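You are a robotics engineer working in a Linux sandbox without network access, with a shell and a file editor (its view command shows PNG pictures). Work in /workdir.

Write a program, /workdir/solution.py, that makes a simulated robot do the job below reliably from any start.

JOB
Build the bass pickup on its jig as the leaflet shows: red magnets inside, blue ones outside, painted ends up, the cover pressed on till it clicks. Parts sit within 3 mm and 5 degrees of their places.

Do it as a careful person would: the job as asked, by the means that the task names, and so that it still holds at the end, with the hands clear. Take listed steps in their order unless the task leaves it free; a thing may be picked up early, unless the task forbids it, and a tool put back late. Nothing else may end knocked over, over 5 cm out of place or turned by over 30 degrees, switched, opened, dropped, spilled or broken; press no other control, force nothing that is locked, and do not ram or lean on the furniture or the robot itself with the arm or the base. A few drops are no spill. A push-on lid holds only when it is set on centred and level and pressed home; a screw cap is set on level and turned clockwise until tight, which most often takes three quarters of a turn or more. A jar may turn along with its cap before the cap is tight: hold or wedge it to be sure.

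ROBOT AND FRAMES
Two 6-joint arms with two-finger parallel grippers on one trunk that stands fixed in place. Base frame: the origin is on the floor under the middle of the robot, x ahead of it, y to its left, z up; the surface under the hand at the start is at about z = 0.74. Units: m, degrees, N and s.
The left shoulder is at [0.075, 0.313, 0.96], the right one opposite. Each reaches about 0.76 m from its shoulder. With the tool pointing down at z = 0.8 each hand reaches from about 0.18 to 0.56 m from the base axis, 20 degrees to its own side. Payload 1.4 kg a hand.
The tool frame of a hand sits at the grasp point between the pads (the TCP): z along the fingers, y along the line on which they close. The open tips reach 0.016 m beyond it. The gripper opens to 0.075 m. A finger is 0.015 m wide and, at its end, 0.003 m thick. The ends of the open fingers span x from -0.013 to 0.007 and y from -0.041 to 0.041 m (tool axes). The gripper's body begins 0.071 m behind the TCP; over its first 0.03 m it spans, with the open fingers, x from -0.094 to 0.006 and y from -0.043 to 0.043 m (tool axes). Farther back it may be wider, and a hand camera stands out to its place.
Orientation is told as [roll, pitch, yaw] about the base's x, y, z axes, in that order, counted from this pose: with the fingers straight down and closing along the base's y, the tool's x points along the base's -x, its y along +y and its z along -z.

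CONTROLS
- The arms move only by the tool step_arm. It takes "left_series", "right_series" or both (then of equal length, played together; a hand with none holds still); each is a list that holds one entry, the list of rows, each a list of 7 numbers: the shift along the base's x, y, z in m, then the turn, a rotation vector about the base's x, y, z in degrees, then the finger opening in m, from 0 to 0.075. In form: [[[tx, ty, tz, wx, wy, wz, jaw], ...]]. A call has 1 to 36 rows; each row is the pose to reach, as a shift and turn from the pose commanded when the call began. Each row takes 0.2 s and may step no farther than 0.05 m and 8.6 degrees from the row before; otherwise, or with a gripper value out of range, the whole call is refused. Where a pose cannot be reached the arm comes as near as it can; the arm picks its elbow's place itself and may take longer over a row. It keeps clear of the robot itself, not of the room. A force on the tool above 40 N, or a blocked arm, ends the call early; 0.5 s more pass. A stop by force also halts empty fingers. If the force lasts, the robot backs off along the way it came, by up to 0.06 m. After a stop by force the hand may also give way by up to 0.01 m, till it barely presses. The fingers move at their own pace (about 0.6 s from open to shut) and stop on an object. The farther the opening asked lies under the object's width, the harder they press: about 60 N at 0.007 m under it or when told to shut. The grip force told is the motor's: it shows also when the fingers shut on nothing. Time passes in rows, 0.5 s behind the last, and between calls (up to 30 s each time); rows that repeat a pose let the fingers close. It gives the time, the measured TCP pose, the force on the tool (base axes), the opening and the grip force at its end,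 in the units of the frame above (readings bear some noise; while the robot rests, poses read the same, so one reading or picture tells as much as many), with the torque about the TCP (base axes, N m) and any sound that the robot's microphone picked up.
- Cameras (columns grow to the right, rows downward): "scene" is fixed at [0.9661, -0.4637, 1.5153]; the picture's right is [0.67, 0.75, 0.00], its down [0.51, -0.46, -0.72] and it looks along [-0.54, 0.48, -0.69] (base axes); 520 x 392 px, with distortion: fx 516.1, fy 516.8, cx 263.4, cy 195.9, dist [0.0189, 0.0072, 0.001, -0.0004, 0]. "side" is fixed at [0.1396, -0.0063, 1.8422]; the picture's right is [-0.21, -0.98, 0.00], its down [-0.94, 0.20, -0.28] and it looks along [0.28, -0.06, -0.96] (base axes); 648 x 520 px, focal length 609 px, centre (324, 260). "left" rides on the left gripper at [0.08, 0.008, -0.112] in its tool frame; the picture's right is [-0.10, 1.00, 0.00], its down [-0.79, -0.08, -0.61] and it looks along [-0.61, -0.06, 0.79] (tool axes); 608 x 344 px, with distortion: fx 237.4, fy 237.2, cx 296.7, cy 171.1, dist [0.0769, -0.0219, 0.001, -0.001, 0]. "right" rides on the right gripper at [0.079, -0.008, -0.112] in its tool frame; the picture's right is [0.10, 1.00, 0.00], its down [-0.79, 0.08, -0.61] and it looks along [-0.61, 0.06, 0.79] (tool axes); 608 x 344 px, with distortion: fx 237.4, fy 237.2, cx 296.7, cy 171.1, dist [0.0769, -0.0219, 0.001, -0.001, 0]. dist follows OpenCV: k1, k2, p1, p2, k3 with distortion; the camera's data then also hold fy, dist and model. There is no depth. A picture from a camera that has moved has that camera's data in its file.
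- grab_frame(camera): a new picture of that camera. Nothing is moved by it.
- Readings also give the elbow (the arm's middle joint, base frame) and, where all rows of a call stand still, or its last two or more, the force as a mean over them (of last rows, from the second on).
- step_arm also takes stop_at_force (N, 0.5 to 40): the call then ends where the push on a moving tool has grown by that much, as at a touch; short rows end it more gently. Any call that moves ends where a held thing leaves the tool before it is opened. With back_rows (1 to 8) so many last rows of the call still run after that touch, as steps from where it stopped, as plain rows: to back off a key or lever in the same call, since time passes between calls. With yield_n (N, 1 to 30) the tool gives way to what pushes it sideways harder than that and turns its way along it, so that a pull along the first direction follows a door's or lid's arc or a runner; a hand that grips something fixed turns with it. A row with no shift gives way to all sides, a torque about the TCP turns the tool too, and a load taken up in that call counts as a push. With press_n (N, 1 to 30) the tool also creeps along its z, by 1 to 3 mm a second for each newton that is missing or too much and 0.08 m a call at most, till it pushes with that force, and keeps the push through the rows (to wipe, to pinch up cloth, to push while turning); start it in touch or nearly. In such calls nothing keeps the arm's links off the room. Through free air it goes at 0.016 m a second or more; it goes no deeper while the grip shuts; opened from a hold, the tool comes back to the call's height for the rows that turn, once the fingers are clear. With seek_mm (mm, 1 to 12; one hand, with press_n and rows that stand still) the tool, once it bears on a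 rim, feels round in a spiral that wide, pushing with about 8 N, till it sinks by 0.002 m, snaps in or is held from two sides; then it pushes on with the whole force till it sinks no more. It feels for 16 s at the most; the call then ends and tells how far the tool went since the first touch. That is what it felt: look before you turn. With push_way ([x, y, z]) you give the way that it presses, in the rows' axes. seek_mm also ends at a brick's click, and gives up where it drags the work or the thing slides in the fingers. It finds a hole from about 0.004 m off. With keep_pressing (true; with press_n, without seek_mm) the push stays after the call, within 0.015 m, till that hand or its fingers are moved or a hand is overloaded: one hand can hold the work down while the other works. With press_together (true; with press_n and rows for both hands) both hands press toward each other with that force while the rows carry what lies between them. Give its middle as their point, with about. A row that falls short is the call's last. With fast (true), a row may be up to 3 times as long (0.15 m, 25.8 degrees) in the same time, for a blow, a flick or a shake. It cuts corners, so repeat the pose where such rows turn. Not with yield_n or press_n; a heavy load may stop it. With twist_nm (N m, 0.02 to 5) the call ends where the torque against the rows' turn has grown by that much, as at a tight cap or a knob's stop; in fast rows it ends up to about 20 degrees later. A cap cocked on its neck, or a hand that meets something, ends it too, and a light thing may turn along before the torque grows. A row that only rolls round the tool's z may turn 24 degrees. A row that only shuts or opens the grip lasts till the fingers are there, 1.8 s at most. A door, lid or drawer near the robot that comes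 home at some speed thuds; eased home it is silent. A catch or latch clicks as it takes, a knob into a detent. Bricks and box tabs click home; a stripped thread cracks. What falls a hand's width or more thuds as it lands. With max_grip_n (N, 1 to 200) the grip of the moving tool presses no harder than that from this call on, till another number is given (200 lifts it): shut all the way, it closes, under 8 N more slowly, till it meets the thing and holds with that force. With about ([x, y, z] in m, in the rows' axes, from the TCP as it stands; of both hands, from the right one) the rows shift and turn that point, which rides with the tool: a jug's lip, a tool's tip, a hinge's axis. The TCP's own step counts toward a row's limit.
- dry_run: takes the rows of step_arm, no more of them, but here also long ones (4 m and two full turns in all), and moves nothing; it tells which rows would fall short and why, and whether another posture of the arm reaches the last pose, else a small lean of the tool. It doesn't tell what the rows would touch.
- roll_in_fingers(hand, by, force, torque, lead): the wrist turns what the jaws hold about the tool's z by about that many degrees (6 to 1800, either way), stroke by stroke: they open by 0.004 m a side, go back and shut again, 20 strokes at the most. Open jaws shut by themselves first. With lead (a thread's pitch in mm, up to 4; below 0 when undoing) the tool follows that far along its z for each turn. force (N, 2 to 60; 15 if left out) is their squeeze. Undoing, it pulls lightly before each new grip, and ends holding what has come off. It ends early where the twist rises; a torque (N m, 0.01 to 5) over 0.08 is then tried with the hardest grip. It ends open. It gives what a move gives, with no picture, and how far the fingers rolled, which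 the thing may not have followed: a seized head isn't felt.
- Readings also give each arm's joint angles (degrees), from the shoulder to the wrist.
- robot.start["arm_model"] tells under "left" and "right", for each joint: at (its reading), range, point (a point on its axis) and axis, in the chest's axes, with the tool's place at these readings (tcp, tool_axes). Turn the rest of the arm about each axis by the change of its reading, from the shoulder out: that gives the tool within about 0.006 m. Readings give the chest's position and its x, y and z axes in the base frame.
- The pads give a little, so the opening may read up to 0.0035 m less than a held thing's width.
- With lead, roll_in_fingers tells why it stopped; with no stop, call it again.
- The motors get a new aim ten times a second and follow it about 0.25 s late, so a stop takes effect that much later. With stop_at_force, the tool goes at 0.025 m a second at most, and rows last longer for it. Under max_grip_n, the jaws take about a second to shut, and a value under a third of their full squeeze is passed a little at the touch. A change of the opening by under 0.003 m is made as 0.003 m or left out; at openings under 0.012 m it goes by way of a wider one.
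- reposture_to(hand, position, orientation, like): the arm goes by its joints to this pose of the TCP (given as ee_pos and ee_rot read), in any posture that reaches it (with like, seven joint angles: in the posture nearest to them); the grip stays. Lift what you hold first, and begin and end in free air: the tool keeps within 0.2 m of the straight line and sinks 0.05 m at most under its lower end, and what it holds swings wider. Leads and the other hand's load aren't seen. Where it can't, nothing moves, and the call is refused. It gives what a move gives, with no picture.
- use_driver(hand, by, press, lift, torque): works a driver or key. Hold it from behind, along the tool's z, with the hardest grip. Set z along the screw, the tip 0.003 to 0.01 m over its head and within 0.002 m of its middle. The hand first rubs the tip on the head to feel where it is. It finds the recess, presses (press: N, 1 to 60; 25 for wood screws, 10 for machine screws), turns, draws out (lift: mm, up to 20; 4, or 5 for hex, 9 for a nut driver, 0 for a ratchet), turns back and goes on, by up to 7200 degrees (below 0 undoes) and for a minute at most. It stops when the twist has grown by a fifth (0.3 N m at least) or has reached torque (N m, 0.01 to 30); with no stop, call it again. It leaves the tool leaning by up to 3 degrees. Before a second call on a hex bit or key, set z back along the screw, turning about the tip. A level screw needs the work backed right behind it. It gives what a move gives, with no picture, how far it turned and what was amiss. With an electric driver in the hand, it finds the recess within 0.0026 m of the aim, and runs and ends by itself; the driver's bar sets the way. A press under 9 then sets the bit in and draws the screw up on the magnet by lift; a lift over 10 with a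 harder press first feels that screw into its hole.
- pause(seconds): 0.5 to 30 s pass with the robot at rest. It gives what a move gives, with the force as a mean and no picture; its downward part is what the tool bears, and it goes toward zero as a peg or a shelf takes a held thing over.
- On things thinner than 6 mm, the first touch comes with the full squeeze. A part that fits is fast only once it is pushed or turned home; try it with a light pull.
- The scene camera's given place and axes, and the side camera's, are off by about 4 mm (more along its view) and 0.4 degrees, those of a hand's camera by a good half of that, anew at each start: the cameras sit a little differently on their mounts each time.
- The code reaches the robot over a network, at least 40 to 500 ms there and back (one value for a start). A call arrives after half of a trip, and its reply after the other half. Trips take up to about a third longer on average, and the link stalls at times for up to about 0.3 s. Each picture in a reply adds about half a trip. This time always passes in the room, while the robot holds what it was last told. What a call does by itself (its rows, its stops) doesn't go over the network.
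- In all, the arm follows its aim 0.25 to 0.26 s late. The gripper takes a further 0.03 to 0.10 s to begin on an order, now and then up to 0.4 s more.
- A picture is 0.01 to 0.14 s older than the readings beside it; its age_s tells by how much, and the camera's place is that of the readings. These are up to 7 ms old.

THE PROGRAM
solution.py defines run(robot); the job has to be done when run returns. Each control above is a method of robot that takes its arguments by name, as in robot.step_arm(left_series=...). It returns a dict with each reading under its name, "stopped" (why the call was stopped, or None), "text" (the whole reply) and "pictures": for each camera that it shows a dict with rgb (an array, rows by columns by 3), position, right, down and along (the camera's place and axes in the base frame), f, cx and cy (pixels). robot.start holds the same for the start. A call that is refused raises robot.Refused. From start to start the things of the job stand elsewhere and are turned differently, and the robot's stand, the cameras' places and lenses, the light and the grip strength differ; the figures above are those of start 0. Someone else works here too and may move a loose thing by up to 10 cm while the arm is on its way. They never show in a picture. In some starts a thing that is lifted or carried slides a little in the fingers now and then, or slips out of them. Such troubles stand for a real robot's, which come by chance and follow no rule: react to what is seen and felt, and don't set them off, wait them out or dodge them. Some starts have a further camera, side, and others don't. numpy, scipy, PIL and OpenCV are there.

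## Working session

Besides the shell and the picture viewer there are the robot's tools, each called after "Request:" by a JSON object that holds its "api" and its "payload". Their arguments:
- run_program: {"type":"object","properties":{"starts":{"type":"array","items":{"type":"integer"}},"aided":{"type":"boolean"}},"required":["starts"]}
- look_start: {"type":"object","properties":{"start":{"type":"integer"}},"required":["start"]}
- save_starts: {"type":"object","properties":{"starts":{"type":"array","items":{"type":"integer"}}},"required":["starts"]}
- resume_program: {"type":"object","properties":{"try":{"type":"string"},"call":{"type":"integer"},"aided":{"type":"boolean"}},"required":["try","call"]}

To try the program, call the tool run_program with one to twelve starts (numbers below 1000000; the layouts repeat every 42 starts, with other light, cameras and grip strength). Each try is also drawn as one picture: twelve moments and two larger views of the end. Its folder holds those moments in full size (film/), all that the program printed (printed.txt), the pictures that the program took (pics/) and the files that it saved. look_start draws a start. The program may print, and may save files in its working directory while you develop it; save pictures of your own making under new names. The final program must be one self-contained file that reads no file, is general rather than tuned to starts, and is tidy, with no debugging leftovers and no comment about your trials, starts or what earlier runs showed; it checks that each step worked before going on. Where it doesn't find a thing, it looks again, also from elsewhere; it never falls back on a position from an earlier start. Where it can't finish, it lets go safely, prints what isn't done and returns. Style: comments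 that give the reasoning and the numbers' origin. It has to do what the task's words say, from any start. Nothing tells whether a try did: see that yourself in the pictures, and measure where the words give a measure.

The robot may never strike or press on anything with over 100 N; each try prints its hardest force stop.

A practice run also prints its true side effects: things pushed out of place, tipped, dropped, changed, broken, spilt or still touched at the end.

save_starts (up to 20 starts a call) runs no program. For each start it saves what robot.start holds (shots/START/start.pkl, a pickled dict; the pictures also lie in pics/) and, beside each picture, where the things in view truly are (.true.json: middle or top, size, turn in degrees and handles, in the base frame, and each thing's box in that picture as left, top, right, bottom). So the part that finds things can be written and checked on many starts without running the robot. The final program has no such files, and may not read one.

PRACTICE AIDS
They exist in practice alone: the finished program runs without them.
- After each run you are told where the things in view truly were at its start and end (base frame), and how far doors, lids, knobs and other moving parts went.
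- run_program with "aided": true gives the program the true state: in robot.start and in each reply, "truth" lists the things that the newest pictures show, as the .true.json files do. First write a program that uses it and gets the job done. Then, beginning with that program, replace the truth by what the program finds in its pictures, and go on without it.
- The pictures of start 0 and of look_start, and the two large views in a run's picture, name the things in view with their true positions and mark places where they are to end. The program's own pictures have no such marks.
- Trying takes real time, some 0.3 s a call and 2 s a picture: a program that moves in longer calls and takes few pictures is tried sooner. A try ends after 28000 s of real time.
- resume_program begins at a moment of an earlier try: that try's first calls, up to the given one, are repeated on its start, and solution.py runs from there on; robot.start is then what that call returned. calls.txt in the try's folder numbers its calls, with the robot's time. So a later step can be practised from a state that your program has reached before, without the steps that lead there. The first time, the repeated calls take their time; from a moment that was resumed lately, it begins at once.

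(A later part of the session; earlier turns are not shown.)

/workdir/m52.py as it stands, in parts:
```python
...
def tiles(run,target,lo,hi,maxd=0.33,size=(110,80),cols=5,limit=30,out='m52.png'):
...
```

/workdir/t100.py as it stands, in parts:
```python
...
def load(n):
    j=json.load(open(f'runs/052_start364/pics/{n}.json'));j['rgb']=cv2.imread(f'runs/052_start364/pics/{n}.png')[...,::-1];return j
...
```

Request:
{"api": "run_program", "payload": {"starts": [394,395,396,397,398,399,400,401,402,403,404,405], "aided": false}}

```text
start 394: the program ran to its end; ended at 719 s after 291 calls; force stops 0; side effects: none; picture: runs/057_start394/film.png
truly, at the start (base frame, m): brass baseplate middle [0.414, 0.345, 0.762], turned 176.0 degrees; copper coil middle [0.505, -0.165, 0.759], turned -90.0 degrees; short magnet middle [0.51, -0.066, 0.752], turned -34.0 degrees; tall magnet middle [0.394, -0.245, 0.753], turned 160.0 degrees; tall magnet middle [0.44, -0.187, 0.758], turned -90.0 degrees; short magnet middle [0.378, -0.193, 0.752], turned 150.0 degrees; top plate middle [0.451, 0.263, 0.759], turned -5.0 degrees; pickup cover middle [0.445, 0.193, 0.76], turned -5.0 degrees; plate board middle [0.445, 0.266, 0.748], turned -95.0 degrees; pickup jig middle [0.47, 0.05, 0.753], turned -90.0 degrees; magnet board middle [0.47, -0.165, 0.746], turned -90.0 degrees; red patch plug middle [0.46, 0.435, 0.747], turned -178.0 degrees; red patch plug middle [0.5, 0.435, 0.747], turned -178.0 degrees; green patch plug middle [0.54, 0.435, 0.747], turned -178.0 degrees; pickup leaflet middle [0.634, 0.05, 0.883], turned -90.0 degrees; green patch plug middle [0.58, 0.435, 0.747], turned -178.0 degrees
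truly, at the end (base frame, m): brass baseplate middle [0.47, 0.05, 0.763], turned 90.0 degrees; copper coil middle [0.469, 0.051, 0.768], turned -90.0 degrees; short magnet middle [0.469, 0.08, 0.773], turned -171.0 degrees; tall magnet middle [0.469, 0.06, 0.774], turned 84.0 degrees; tall magnet middle [0.469, 0.041, 0.774], turned 62.0 degrees; short magnet middle [0.469, 0.021, 0.773], turned 75.0 degrees; top plate middle [0.469, 0.05, 0.777], turned -90.0 degrees; pickup cover middle [0.47, 0.05, 0.771], turned -90.0 degrees; yellow patch plug middle [0.46, -0.336, 0.747], turned 2.0 degrees; red patch plug middle [0.46, 0.435, 0.747], turned -178.0 degrees; yellow patch lead middle [0.48, -0.459, 0.743]; yellow patch plug middle [0.5, -0.336, 0.747], turned 2.0 degrees; plate board middle [0.446, 0.262, 0.748], turned -94.0 degrees; red patch plug middle [0.5, 0.435, 0.747], turned -178.0 degrees; blue patch plug middle [0.54, -0.336, 0.747], turned 2.0 degrees; green patch plug middle [0.54, 0.435, 0.747], turned -178.0 degrees
truly, parts that move: middle fret slides from 0 (shut) to 2 (open) mm: 0 at the start, 0 to 0 on the way, 0 at the end
Setback: the blue magnet is not where it was
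The pickup is built and its cover has clicked.

start 395: the program ran to its end; ended at 680 s after 297 calls; force stops 0; side effects: none; picture: runs/057_start395/film.png
truly, at the start (base frame, m): brass baseplate middle [0.383, 0.212, 0.759], turned 8.0 degrees; copper coil middle [0.384, -0.348, 0.756], turned 171.0 degrees; short magnet middle [0.505, -0.169, 0.752], turned 52.0 degrees; tall magnet middle [0.383, -0.274, 0.753], turned 68.0 degrees; tall magnet middle [0.39, -0.31, 0.753], turned 12.0 degrees; short magnet middle [0.391, -0.23, 0.752], turned -101.0 degrees; top plate middle [0.46, 0.153, 0.759], turned 4.0 degrees; pickup cover middle [0.465, 0.083, 0.76], turned 4.0 degrees; plate board middle [0.453, 0.155, 0.748], turned -86.0 degrees; pickup jig middle [0.47, -0.05, 0.753], turned -90.0 degrees; magnet board middle [0.47, -0.265, 0.746], turned -90.0 degrees; red patch plug middle [0.46, 0.335, 0.747], turned -178.0 degrees; red patch plug middle [0.5, 0.335, 0.747], turned -178.0 degrees; pickup leaflet middle [0.631, -0.033, 0.883], turned -90.0 degrees; green patch plug middle [0.54, 0.335, 0.747], turned -178.0 degrees; green patch plug middle [0.58, 0.335, 0.747], turned -178.0 degrees
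truly, at the end (base frame, m): brass baseplate middle [0.47, -0.05, 0.763], turned -90.0 degrees; copper coil middle [0.47, -0.05, 0.768], turned -90.0 degrees; short magnet middle [0.47, -0.02, 0.773], turned -101.0 degrees; tall magnet middle [0.47, -0.04, 0.774], turned -8.0 degrees; tall magnet middle [0.47, -0.059, 0.774], turned -65.0 degrees; short magnet middle [0.47, -0.079, 0.773], turned -173.0 degrees; top plate middle [0.47, -0.05, 0.777], turned -90.0 degrees; pickup cover middle [0.47, -0.05, 0.771], turned -91.0 degrees; red patch plug middle [0.46, 0.335, 0.747], turned -178.0 degrees; yellow patch plug middle [0.46, -0.436, 0.747], turned 2.0 degrees; red patch lead middle [0.481, 0.459, 0.743]; red patch plug middle [0.5, 0.335, 0.747], turned -178.0 degrees; yellow patch plug middle [0.5, -0.436, 0.747], turned 2.0 degrees; magnet board middle [0.47, -0.265, 0.746], turned -90.0 degrees; green patch plug middle [0.54, 0.335, 0.747], turned -178.0 degrees; yellow patch lead middle [0.48, -0.559, 0.743]
Setback: the baseplate is not where it was
The pickup is built and its cover has clicked.

start 396: the program ran to its end; ended at 740 s after 330 calls; force stops 0; side effects: none; picture: runs/057_start396/film.png
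truly, at the start (base frame, m): brass baseplate middle [0.583, 0.208, 0.76], turned -171.0 degrees; copper coil middle [0.48, -0.236, 0.759], turned -14.0 degrees; short magnet middle [0.443, -0.293, 0.752], turned 56.0 degrees; tall magnet middle [0.525, -0.169, 0.753], turned -176.0 degrees; tall magnet middle [0.428, -0.328, 0.753], turned 10.0 degrees; short magnet middle [0.49, -0.331, 0.756], turned -90.0 degrees; top plate middle [0.527, 0.162, 0.759], turned 0.0 degrees; pickup cover middle [0.426, 0.246, 0.75], turned -90.0 degrees; plate board middle [0.52, 0.165, 0.748], turned -90.0 degrees; pickup jig middle [0.52, -0.05, 0.753], turned -90.0 degrees; yellow patch plug middle [0.51, -0.436, 0.747], turned 2.0 degrees; yellow patch lead middle [0.53, -0.559, 0.743]; yellow patch plug middle [0.55, -0.436, 0.747], turned 2.0 degrees; red patch plug middle [0.51, 0.335, 0.747], turned -178.0 degrees; blue patch plug middle [0.59, -0.436, 0.747], turned 2.0 degrees; pickup leaflet middle [0.684, -0.05, 0.883], turned -90.0 degrees
truly, at the end (base frame, m): brass baseplate middle [0.52, -0.05, 0.763], turned 90.0 degrees; copper coil middle [0.52, -0.05, 0.768], turned 90.0 degrees; short magnet middle [0.519, -0.079, 0.773], turned -167.0 degrees; tall magnet middle [0.519, -0.06, 0.774], turned -146.0 degrees; tall magnet middle [0.519, -0.04, 0.774], turned -137.0 degrees; short magnet middle [0.519, -0.021, 0.773], turned -15.0 degrees; top plate middle [0.52, -0.05, 0.777], turned -89.0 degrees; pickup cover middle [0.52, -0.05, 0.771], turned -89.0 degrees; red patch plug middle [0.51, 0.335, 0.747], turned -178.0 degrees; yellow patch plug middle [0.51, -0.436, 0.747], turned 2.0 degrees; red patch lead middle [0.531, 0.459, 0.743]; red patch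 plug middle [0.55, 0.335, 0.747], turned -178.0 degrees; yellow patch plug middle [0.55, -0.436, 0.747], turned 2.0 degrees; magnet board middle [0.521, -0.265, 0.746], turned -90.0 degrees; yellow patch lead middle [0.53, -0.559, 0.743]; green patch plug middle [0.59, 0.335, 0.747], turned -178.0 degrees
truly, parts that move: middle fret slides from 0 (shut) to 2 (open) mm: 0 at the start, 0 to 0 on the way, 0 at the end
The pickup is built and its cover has clicked.

start 397: the program ran to its end; ended at 692 s after 334 calls; force stops 0; side effects: none; picture: runs/057_start397/film.png
truly, at the start (base frame, m): brass baseplate middle [0.463, 0.3, 0.76], turned -177.0 degrees; copper coil middle [0.555, -0.215, 0.759], turned -90.0 degrees; short magnet middle [0.427, -0.128, 0.752], turned 114.0 degrees; tall magnet middle [0.46, -0.123, 0.753], turned 90.0 degrees; tall magnet middle [0.505, -0.121, 0.753], turned 164.0 degrees; short magnet middle [0.564, -0.309, 0.752], turned -114.0 degrees; top plate middle [0.527, 0.212, 0.759], turned 0.0 degrees; pickup cover middle [0.473, 0.143, 0.76], turned 158.0 degrees; yellow patch plug middle [0.51, -0.386, 0.747], turned 2.0 degrees; yellow patch lead middle [0.53, -0.509, 0.743]; yellow patch plug middle [0.55, -0.386, 0.747], turned 2.0 degrees; plate board middle [0.52, 0.215, 0.748], turned -90.0 degrees; pickup jig middle [0.52, 0.0, 0.753], turned -90.0 degrees; blue patch plug middle [0.59, -0.386, 0.747], turned 2.0 degrees; magnet board middle [0.52, -0.215, 0.746], turned -90.0 degrees; blue patch lead middle [0.61, -0.509, 0.743]
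truly, at the end (base frame, m): brass baseplate middle [0.519, 0.0, 0.763], turned 90.0 degrees; copper coil middle [0.519, 0.0, 0.768], turned -90.0 degrees; short magnet middle [0.519, -0.029, 0.773], turned -18.0 degrees; tall magnet middle [0.519, 0.01, 0.774], turned 152.0 degrees; tall magnet middle [0.519, -0.009, 0.774], turned -30.0 degrees; short magnet middle [0.519, 0.03, 0.773], turned 135.0 degrees; top plate middle [0.519, 0.0, 0.777], turned -90.0 degrees; pickup cover middle [0.519, 0.0, 0.771], turned 90.0 degrees; red patch plug middle [0.51, 0.385, 0.747], turned -178.0 degrees; yellow patch plug middle [0.51, -0.386, 0.747], turned 2.0 degrees; red patch plug middle [0.55, 0.385, 0.747], turned -178.0 degrees; yellow patch plug middle [0.55, -0.386, 0.747], turned 2.0 degrees; red patch lead middle [0.531, 0.509, 0.743]; yellow patch lead middle [0.53, -0.509, 0.743]; plate board middle [0.52, 0.215, 0.748], turned -90.0 degrees; magnet board middle [0.52, -0.215, 0.746], turned -90.0 degrees
truly, parts that move: middle fret slides from 0 (shut) to 2 (open) mm: 0 at the start, 0 to 0 on the way, 0 at the end
The pickup is built and its cover has clicked.

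start 398: the program ran to its end; ended at 809 s after 332 calls; force stops 0; side effects: none; picture: runs/057_start398/film.png
truly, at the start (base frame, m): brass baseplate middle [0.488, 0.351, 0.757], turned -163.0 degrees; copper coil middle [0.534, -0.182, 0.759], turned 174.0 degrees; short magnet middle [0.546, -0.143, 0.756], turned -90.0 degrees; tall magnet middle [0.497, -0.061, 0.753], turned -127.0 degrees; tall magnet middle [0.49, -0.127, 0.753], turned -57.0 degrees; short magnet middle [0.546, -0.231, 0.756], turned -90.0 degrees; top plate middle [0.577, 0.262, 0.759], turned 0.0 degrees; pickup cover middle [0.577, 0.192, 0.76], turned 0.0 degrees; yellow patch plug middle [0.56, -0.336, 0.747], turned 2.0 degrees; plate board middle [0.57, 0.265, 0.748], turned -90.0 degrees; yellow patch lead middle [0.58, -0.459, 0.743]; yellow patch plug middle [0.6, -0.336, 0.747], turned 2.0 degrees; pickup jig middle [0.57, 0.05, 0.753], turned -90.0 degrees; red patch plug middle [0.56, 0.435, 0.747], turned -178.0 degrees; blue patch plug middle [0.64, -0.336, 0.747], turned 2.0 degrees; red patch plug middle [0.6, 0.435, 0.747], turned -178.0 degrees
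truly, at the end (base frame, m): brass baseplate middle [0.57, 0.05, 0.763], turned -90.0 degrees; copper coil middle [0.569, 0.051, 0.768], turned -90.0 degrees; short magnet middle [0.569, 0.022, 0.773], turned -60.0 degrees; tall magnet middle [0.569, 0.061, 0.774], turned -102.0 degrees; tall magnet middle [0.569, 0.041, 0.774], turned -57.0 degrees; short magnet middle [0.569, 0.08, 0.773], turned -149.0 degrees; top plate middle [0.569, 0.051, 0.777], turned -90.0 degrees; pickup cover middle [0.57, 0.05, 0.771], turned -90.0 degrees; yellow patch plug middle [0.56, -0.336, 0.747], turned 2.0 degrees; red patch plug middle [0.56, 0.435, 0.747], turned -178.0 degrees; yellow patch lead middle [0.58, -0.459, 0.743]; yellow patch plug middle [0.6, -0.336, 0.747], turned 2.0 degrees; plate board middle [0.569, 0.266, 0.748], turned -90.0 degrees; red patch plug middle [0.6, 0.435, 0.747], turned -178.0 degrees; red patch lead middle [0.581, 0.559, 0.743]; blue patch plug middle [0.64, -0.336, 0.747], turned 2.0 degrees
truly, parts that move: middle fret slides from 0 (shut) to 2 (open) mm: 0 at the start, 0 to 0 on the way, 0 at the end
The pickup is built and its cover has clicked.

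start 399: the program ran to its end; ended at 608 s after 287 calls; force stops 0; side effects: none; picture: runs/057_start399/film.png
truly, at the start (base frame, m): brass baseplate middle [0.46, 0.247, 0.764], turned 74.0 degrees; copper coil middle [0.476, -0.244, 0.759], turned 163.0 degrees; short magnet middle [0.391, -0.17, 0.752], turned -148.0 degrees; tall magnet middle [0.426, -0.36, 0.753], turned -177.0 degrees; tall magnet middle [0.456, -0.166, 0.753], turned 139.0 degrees; short magnet middle [0.393, -0.25, 0.752], turned -36.0 degrees; top plate middle [0.477, 0.162, 0.759], turned 0.0 degrees; pickup cover middle [0.477, 0.092, 0.76], turned 0.0 degrees; plate board middle [0.47, 0.165, 0.748], turned -90.0 degrees; yellow patch plug middle [0.46, -0.436, 0.747], turned 2.0 degrees; pickup jig middle [0.47, -0.05, 0.753], turned -90.0 degrees; yellow patch plug middle [0.5, -0.436, 0.747], turned 2.0 degrees; yellow patch lead middle [0.48, -0.559, 0.743]; red patch plug middle [0.46, 0.335, 0.747], turned -178.0 degrees; blue patch plug middle [0.54, -0.436, 0.747], turned 2.0 degrees; red patch plug middle [0.5, 0.335, 0.747], turned -178.0 degrees
truly, at the end (base frame, m): brass baseplate middle [0.47, -0.05, 0.763], turned -90.0 degrees; copper coil middle [0.47, -0.05, 0.768], turned -90.0 degrees; short magnet middle [0.47, -0.02, 0.773], turned 136.0 degrees; tall magnet middle [0.47, -0.06, 0.774], turned 105.0 degrees; tall magnet middle [0.47, -0.04, 0.774], turned 66.0 degrees; short magnet middle [0.47, -0.079, 0.773], turned -106.0 degrees; top plate middle [0.47, -0.05, 0.777], turned -90.0 degrees; pickup cover middle [0.47, -0.05, 0.771], turned -90.0 degrees; yellow patch plug middle [0.46, -0.436, 0.747], turned 2.0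 degrees; red patch plug middle [0.46, 0.335, 0.747], turned -178.0 degrees; red patch lead middle [0.481, 0.459, 0.743]; yellow patch plug middle [0.5, -0.436, 0.747], turned 2.0 degrees; red patch plug middle [0.5, 0.335, 0.747], turned -178.0 degrees; magnet board middle [0.47, -0.265, 0.746], turned -90.0 degrees; yellow patch lead middle [0.48, -0.559, 0.743]; blue patch plug middle [0.54, -0.436, 0.747], turned 2.0 degrees
truly, parts that move: middle fret slides from 0 (shut) to 2 (open) mm: 0 at the start, 0 to 0 on the way, 0 at the end
The pickup is built and its cover has clicked.

start 400: the program ran to its end; ended at 963 s after 413 calls; force stops 0; side effects: none; picture: runs/057_start400/film.png
truly, at the start (base frame, m): brass baseplate middle [0.525, 0.367, 0.762], turned 174.0 degrees; copper coil middle [0.594, -0.205, 0.758], turned -153.0 degrees; short magnet middle [0.603, -0.013, 0.752], turned 16.0 degrees; tall magnet middle [0.492, -0.208, 0.753], turned 51.0 degrees; tall magnet middle [0.48, -0.112, 0.753], turned -151.0 degrees; short magnet middle [0.478, -0.171, 0.752], turned -54.0 degrees; top plate middle [0.568, 0.313, 0.759], turned -3.0 degrees; pickup cover middle [0.508, 0.22, 0.758], turned 177.0 degrees; plate board middle [0.562, 0.316, 0.748], turned -93.0 degrees; yellow patch lead middle [0.58, -0.409, 0.743]; yellow patch plug middle [0.56, -0.286, 0.747], turned 2.0 degrees; red patch plug middle [0.56, 0.485, 0.747], turned -178.0 degrees; pickup jig middle [0.57, 0.1, 0.753], turned -90.0 degrees; yellow patch plug middle [0.6, -0.286, 0.747], turned 2.0 degrees; red patch plug middle [0.6, 0.485, 0.747], turned -178.0 degrees; blue patch plug middle [0.64, -0.286, 0.747], turned 2.0 degrees
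truly, at the end (base frame, m): brass baseplate middle [0.57, 0.1, 0.763], turned -90.0 degrees; copper coil middle [0.569, 0.101, 0.768], turned -90.0 degrees; short magnet middle [0.569, 0.072, 0.773], turned -27.0 degrees; tall magnet middle [0.569, 0.091, 0.774], turned 87.0 degrees; tall magnet middle [0.569, 0.111, 0.774], turned -135.0 degrees; short magnet middle [0.569, 0.13, 0.773], turned 10.0 degrees; top plate middle [0.569, 0.101, 0.777], turned -90.0 degrees; pickup cover middle [0.57, 0.1, 0.771], turned 90.0 degrees; red patch plug middle [0.56, 0.485, 0.747], turned -178.0 degrees; plate board middle [0.562, 0.316, 0.748], turned -93.0 degrees; yellow patch plug middle [0.56, -0.286, 0.747], turned 2.0 degrees; yellow patch lead middle [0.58, -0.409, 0.743]; red patch plug middle [0.6, 0.485, 0.747], turned -178.0 degrees; yellow patch plug middle [0.6, -0.286, 0.747], turned 2.0 degrees; red patch lead middle [0.581, 0.609, 0.743]; green patch plug middle [0.64, 0.485, 0.747], turned -178.0 degrees
truly, parts that move: middle fret slides from 0 (shut) to 2 (open) mm: 0 at the start, 0 to 0 on the way, 0 at the end
Setback: the red magnet slipped out of the fingers
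The pickup is built and its cover has clicked.

start 401: the program ran to its end; ended at 618 s after 278 calls; force stops 0; side effects: none; picture: runs/057_start401/film.png
truly, at the start (base frame, m): brass baseplate middle [0.402, 0.387, 0.76], turned 13.0 degrees; copper coil middle [0.378, -0.05, 0.754], turned -61.0 degrees; short magnet middle [0.393, -0.177, 0.752], turned 156.0 degrees; tall magnet middle [0.527, -0.023, 0.753], turned -80.0 degrees; tall magnet middle [0.477, -0.012, 0.753], turned 129.0 degrees; short magnet middle [0.389, -0.149, 0.752], turned 168.0 degrees; top plate middle [0.462, 0.312, 0.759], turned -1.0 degrees; pickup cover middle [0.407, 0.207, 0.756], turned -8.0 degrees; plate board middle [0.456, 0.315, 0.748], turned -91.0 degrees; yellow patch lead middle [0.48, -0.409, 0.743]; yellow patch plug middle [0.46, -0.286, 0.747], turned 2.0 degrees; yellow patch plug middle [0.5, -0.286, 0.747], turned 2.0 degrees; pickup jig middle [0.47, 0.1, 0.753], turned -90.0 degrees; blue patch plug middle [0.54, -0.286, 0.747], turned 2.0 degrees; blue patch lead middle [0.56, -0.409, 0.743]; red patch plug middle [0.46, 0.485, 0.747], turned -178.0 degrees
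truly, at the end (base frame, m): brass baseplate middle [0.471, 0.1, 0.763], turned -90.0 degrees; copper coil middle [0.47, 0.1, 0.768], turned -90.0 degrees; short magnet middle [0.47, 0.071, 0.772], turned 81.0 degrees; tall magnet middle [0.47, 0.09, 0.774], turned 164.0 degrees; tall magnet middle [0.47, 0.11, 0.774], turned -171.0 degrees; short magnet middle [0.47, 0.129, 0.772], turned -178.0 degrees; top plate middle [0.47, 0.1, 0.777], turned -90.0 degrees; pickup cover middle [0.471, 0.1, 0.771], turned -90.0 degrees; yellow patch plug middle [0.46, -0.286, 0.747], turned 2.0 degrees; yellow patch lead middle [0.48, -0.409, 0.743]; plate board middle [0.456, 0.315, 0.748], turned -91.0 degrees; red patch plug middle [0.46, 0.485, 0.747], turned -178.0 degrees; yellow patch plug middle [0.5, -0.286, 0.747], turned 2.0 degrees; red patch plug middle [0.5, 0.485, 0.747], turned -178.0 degrees; blue patch plug middle [0.54, -0.286, 0.747], turned 2.0 degrees; blue patch lead middle [0.56, -0.409, 0.743]
truly, parts that move: middle fret slides from 0 (shut) to 2 (open) mm: 0 at the start, 0 to 0 on the way, 0 at the end
The pickup is built and its cover has clicked.

start 402: the program ran to its end; ended at 630 s after 302 calls; force stops 0; side effects: none; picture: runs/057_start402/film.png
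truly, at the start (base frame, m): brass baseplate middle [0.489, 0.292, 0.763], turned 11.0 degrees; copper coil middle [0.548, -0.295, 0.759], turned 110.0 degrees; short magnet middle [0.431, -0.139, 0.752], turned -29.0 degrees; tall magnet middle [0.5, -0.111, 0.753], turned 55.0 degrees; tall magnet middle [0.49, -0.237, 0.758], turned -90.0 degrees; short magnet middle [0.434, -0.294, 0.752], turned -53.0 degrees; top plate middle [0.527, 0.212, 0.759], turned 0.0 degrees; pickup cover middle [0.527, 0.142, 0.76], turned 0.0 degrees; yellow patch plug middle [0.51, -0.386, 0.747], turned 2.0 degrees; red patch plug middle [0.51, 0.385, 0.747], turned -178.0 degrees; yellow patch lead middle [0.53, -0.509, 0.743]; red patch lead middle [0.531, 0.509, 0.743]; yellow patch plug middle [0.55, -0.386, 0.747], turned 2.0 degrees; red patch plug middle [0.55, 0.385, 0.747], turned -178.0 degrees; blue patch plug middle [0.59, -0.386, 0.747], turned 2.0 degrees; green patch plug middle [0.59, 0.385, 0.747], turned -178.0 degrees
truly, at the end (base frame, m): brass baseplate middle [0.52, -0.001, 0.763], turned -90.0 degrees; copper coil middle [0.519, 0.0, 0.768], turned -90.0 degrees; short magnet middle [0.519, -0.03, 0.773], turned 152.0 degrees; tall magnet middle [0.519, 0.009, 0.774], turned 84.0 degrees; tall magnet middle [0.519, -0.01, 0.774], turned 75.0 degrees; short magnet middle [0.519, 0.029, 0.773], turned -12.0 degrees; top plate middle [0.519, 0.0, 0.777], turned -90.0 degrees; pickup cover middle [0.52, -0.001, 0.771], turned -90.0 degrees; red patch plug middle [0.51, 0.385, 0.747], turned -178.0 degrees; yellow patch plug middle [0.51, -0.386, 0.747], turned 2.0 degrees; red patch plug middle [0.55, 0.385, 0.747], turned -178.0 degrees; red patch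 lead middle [0.531, 0.509, 0.743]; yellow patch plug middle [0.55, -0.386, 0.747], turned 2.0 degrees; yellow patch lead middle [0.53, -0.509, 0.743]; plate board middle [0.522, 0.21, 0.748], turned -89.0 degrees; green patch plug middle [0.59, 0.385, 0.747], turned -178.0 degrees
truly, parts that move: middle fret slides from 0 (shut) to 2 (open) mm: 0 at the start, 0 to 0 on the way, 0 at the end
The pickup is built and its cover has clicked.

start 403: the program ran to its end; ended at 703 s after 329 calls; force stops 0; side effects: none; picture: runs/057_start403/film.png
truly, at the start (base frame, m): brass baseplate middle [0.523, 0.235, 0.764], turned 16.0 degrees; copper coil middle [0.511, -0.223, 0.759], turned 119.0 degrees; short magnet middle [0.567, -0.17, 0.752], turned -84.0 degrees; tall magnet middle [0.431, -0.251, 0.753], turned -2.0 degrees; tall magnet middle [0.578, -0.356, 0.753], turned -66.0 degrees; short magnet middle [0.49, -0.331, 0.756], turned -90.0 degrees; top plate middle [0.517, 0.143, 0.759], turned 0.0 degrees; pickup cover middle [0.517, 0.073, 0.76], turned 0.0 degrees; plate board middle [0.511, 0.146, 0.748], turned -90.0 degrees; pickup jig middle [0.52, -0.05, 0.753], turned -90.0 degrees; yellow patch plug middle [0.51, -0.436, 0.747], turned 2.0 degrees; red patch plug middle [0.51, 0.335, 0.747], turned -178.0 degrees; yellow patch lead middle [0.53, -0.559, 0.743]; yellow patch plug middle [0.55, -0.436, 0.747], turned 2.0 degrees; red patch plug middle [0.55, 0.335, 0.747], turned -178.0 degrees; blue patch plug middle [0.59, -0.436, 0.747], turned 2.0 degrees
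truly, at the end (base frame, m): brass baseplate middle [0.519, -0.051, 0.763], turned -90.0 degrees; copper coil middle [0.519, -0.05, 0.768], turned -90.0 degrees; short magnet middle [0.518, -0.021, 0.773], turned -77.0 degrees; tall magnet middle [0.519, -0.059, 0.774], turned 135.0 degrees; tall magnet middle [0.519, -0.04, 0.774], turned 111.0 degrees; short magnet middle [0.518, -0.079, 0.773], turned 45.0 degrees; top plate middle [0.519, -0.05, 0.777], turned -90.0 degrees; pickup cover middle [0.519, -0.051, 0.771], turned -90.0 degrees; red patch plug middle [0.51, 0.335, 0.747], turned -178.0 degrees; yellow patch plug middle [0.51, -0.436, 0.747], turned 2.0 degrees; red patch lead middle [0.531, 0.459, 0.743]; red patch plug middle [0.55, 0.335, 0.747], turned -178.0 degrees; yellow patch plug middle [0.55, -0.436, 0.747], turned 2.0 degrees; magnet board middle [0.52, -0.266, 0.746], turned -90.0 degrees; yellow patch lead middle [0.53, -0.559, 0.743]; green patch plug middle [0.59, 0.335, 0.747], turned -178.0 degrees
truly, parts that move: middle fret slides from 0 (shut) to 2 (open) mm: 0 at the start, 0 to 0 on the way, 0 at the end
The pickup is built and its cover has clicked.

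start 404: the program ran to its end; ended at 604 s after 276 calls; force stops 0; side effects: none; picture: runs/057_start404/film.png
truly, at the start (base frame, m): brass baseplate middle [0.477, 0.284, 0.764], turned 0.0 degrees; copper coil middle [0.464, -0.201, 0.759], turned -15.0 degrees; short magnet middle [0.376, -0.236, 0.752], turned 0.0 degrees; tall magnet middle [0.467, -0.117, 0.753], turned -119.0 degrees; tall magnet middle [0.382, -0.205, 0.753], turned 75.0 degrees; short magnet middle [0.407, -0.119, 0.752], turned -108.0 degrees; top plate middle [0.477, 0.212, 0.759], turned 0.0 degrees; pickup cover middle [0.387, 0.143, 0.759], turned -179.0 degrees; magnet board middle [0.47, -0.215, 0.746], turned -90.0 degrees; plate board middle [0.47, 0.215, 0.748], turned -90.0 degrees; pickup jig middle [0.47, 0.0, 0.753], turned -90.0 degrees; yellow patch plug middle [0.46, -0.386, 0.747], turned 2.0 degrees; yellow patch plug middle [0.5, -0.386, 0.747], turned 2.0 degrees; pickup leaflet middle [0.634, 0.0, 0.883], turned -90.0 degrees; blue patch plug middle [0.54, -0.386, 0.747], turned 2.0 degrees; red patch plug middle [0.46, 0.385, 0.747], turned -178.0 degrees
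truly, at the end (base frame, m): brass baseplate middle [0.47, -0.001, 0.763], turned -90.0 degrees; copper coil middle [0.469, -0.001, 0.768], turned 90.0 degrees; short magnet middle [0.469, 0.028, 0.773], turned -75.0 degrees; tall magnet middle [0.47, -0.011, 0.774], turned 92.0 degrees; tall magnet middle [0.469, 0.009, 0.774], turned 0.0 degrees; short magnet middle [0.47, -0.03, 0.773], turned -179.0 degrees; top plate middle [0.469, 0.0, 0.777], turned -90.0 degrees; pickup cover middle [0.47, -0.001, 0.771], turned 90.0 degrees; red patch plug middle [0.46, 0.385, 0.747], turned -178.0 degrees; yellow patch plug middle [0.46, -0.386, 0.747], turned 2.0 degrees; red patch plug middle [0.5, 0.385, 0.747], turned -178.0 degrees; yellow patch plug middle [0.5, -0.386, 0.747], turned 2.0 degrees; red patch lead middle [0.481, 0.509, 0.743]; yellow patch lead middle [0.48, -0.509, 0.743]; plate board middle [0.47, 0.215, 0.748], turned -90.0 degrees; green patch plug middle [0.54, 0.385, 0.747], turned -178.0 degrees
truly, parts that move: middle fret slides from 0 (shut) to 2 (open) mm: 0 at the start, 0 to 0 on the way, 0 at the end
The pickup is built and its cover has clicked.

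start 405: the program ran to its end; ended at 700 s after 299 calls; force stops 0; side effects: none; picture: runs/057_start405/film.png
truly, at the start (base frame, m): brass baseplate middle [0.463, 0.402, 0.76], turned -142.0 degrees; copper coil middle [0.583, -0.186, 0.759], turned -107.0 degrees; short magnet middle [0.532, -0.016, 0.752], turned 168.0 degrees; tall magnet middle [0.428, -0.011, 0.753], turned 20.0 degrees; tall magnet middle [0.435, -0.204, 0.753], turned -50.0 degrees; short magnet middle [0.432, -0.133, 0.752], turned 153.0 degrees; top plate middle [0.527, 0.312, 0.759], turned 0.0 degrees; pickup cover middle [0.527, 0.242, 0.76], turned 0.0 degrees; magnet board middle [0.52, -0.115, 0.746], turned -90.0 degrees; plate board middle [0.52, 0.315, 0.748], turned -90.0 degrees; pickup jig middle [0.52, 0.1, 0.753], turned -90.0 degrees; yellow patch plug middle [0.51, -0.286, 0.747], turned 2.0 degrees; yellow patch plug middle [0.55, -0.286, 0.747], turned 2.0 degrees; blue patch plug middle [0.59, -0.286, 0.747], turned 2.0 degrees; pickup leaflet middle [0.684, 0.1, 0.883], turned -90.0 degrees; red patch plug middle [0.51, 0.485, 0.747], turned -178.0 degrees
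truly, at the end (base frame, m): brass baseplate middle [0.52, 0.1, 0.763], turned 90.0 degrees; copper coil middle [0.52, 0.1, 0.768], turned -90.0 degrees; short magnet middle [0.52, 0.071, 0.773], turned 33.0 degrees; tall magnet middle [0.52, 0.11, 0.774], turned 51.0 degrees; tall magnet middle [0.52, 0.09, 0.774], turned 25.0 degrees; short magnet middle [0.52, 0.13, 0.773], turned 33.0 degrees; top plate middle [0.52, 0.1, 0.777], turned -90.0 degrees; pickup cover middle [0.52, 0.1, 0.771], turned -90.0 degrees; red patch plug middle [0.51, 0.485, 0.747], turned -178.0 degrees; yellow patch plug middle [0.51, -0.286, 0.747], turned 2.0 degrees; yellow patch lead middle [0.53, -0.409, 0.743]; plate board middle [0.523, 0.31, 0.748], turned -91.0 degrees; red patch plug middle [0.55, 0.485, 0.747], turned -178.0 degrees; yellow patch plug middle [0.55, -0.286, 0.747], turned 2.0 degrees; green patch plug middle [0.59, 0.485, 0.747], turned -178.0 degrees; red patch lead middle [0.531, 0.609, 0.743]
The pickup is built and its cover has clicked.
```

```bash
cd /workdir && cat > m57.py <<'E'
import json,glob,sys,numpy as np,cv2
run=sys.argv[1];jig=eval(sys.argv[2]);tiles=[]
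for s,(x,y) in jig.items():
    f=max(glob.glob(f'runs/{run}_start{s}/pics/*.json'),key=lambda f:int(f.split('/')[-1].split('_')[0]))
    j=json.load(open(f)); im=cv2.imread(f[:-5]+'.png')
    d=np.array([x,y,.78])-j['position'];c=np.array([d@j['right'],d@j['down'],d@j['along']])
    t=cv2.getRectSubPix(im,(200,130),(float(j['cx']+j['f']*c[0]/c[2]),float(j['cy']+j['f']*c[1]/c[2])))
    t=cv2.resize(t,(260,169),interpolation=cv2.INTER_CUBIC);cv2.putText(t,str(s),(5,18),0,.55,(0,255,255),2);tiles.append(t)
cv2.imwrite(f'ends{run}.png',np.vstack([np.hstack(tiles[i:i+4]) for i in range(0,12,4)]))
E
python m57.py 057 "{394:(.47,.05),395:(.47,-.05),396:(.52,-.05),397:(.52,0),398:(.57,.05),399:(.47,-.05),400:(.57,.1),401:(.47,.1),402:(.52,0),403:(.52,-.05),404:(.47,0),405:(.52,.1)}"
```

```text
(no output)
```

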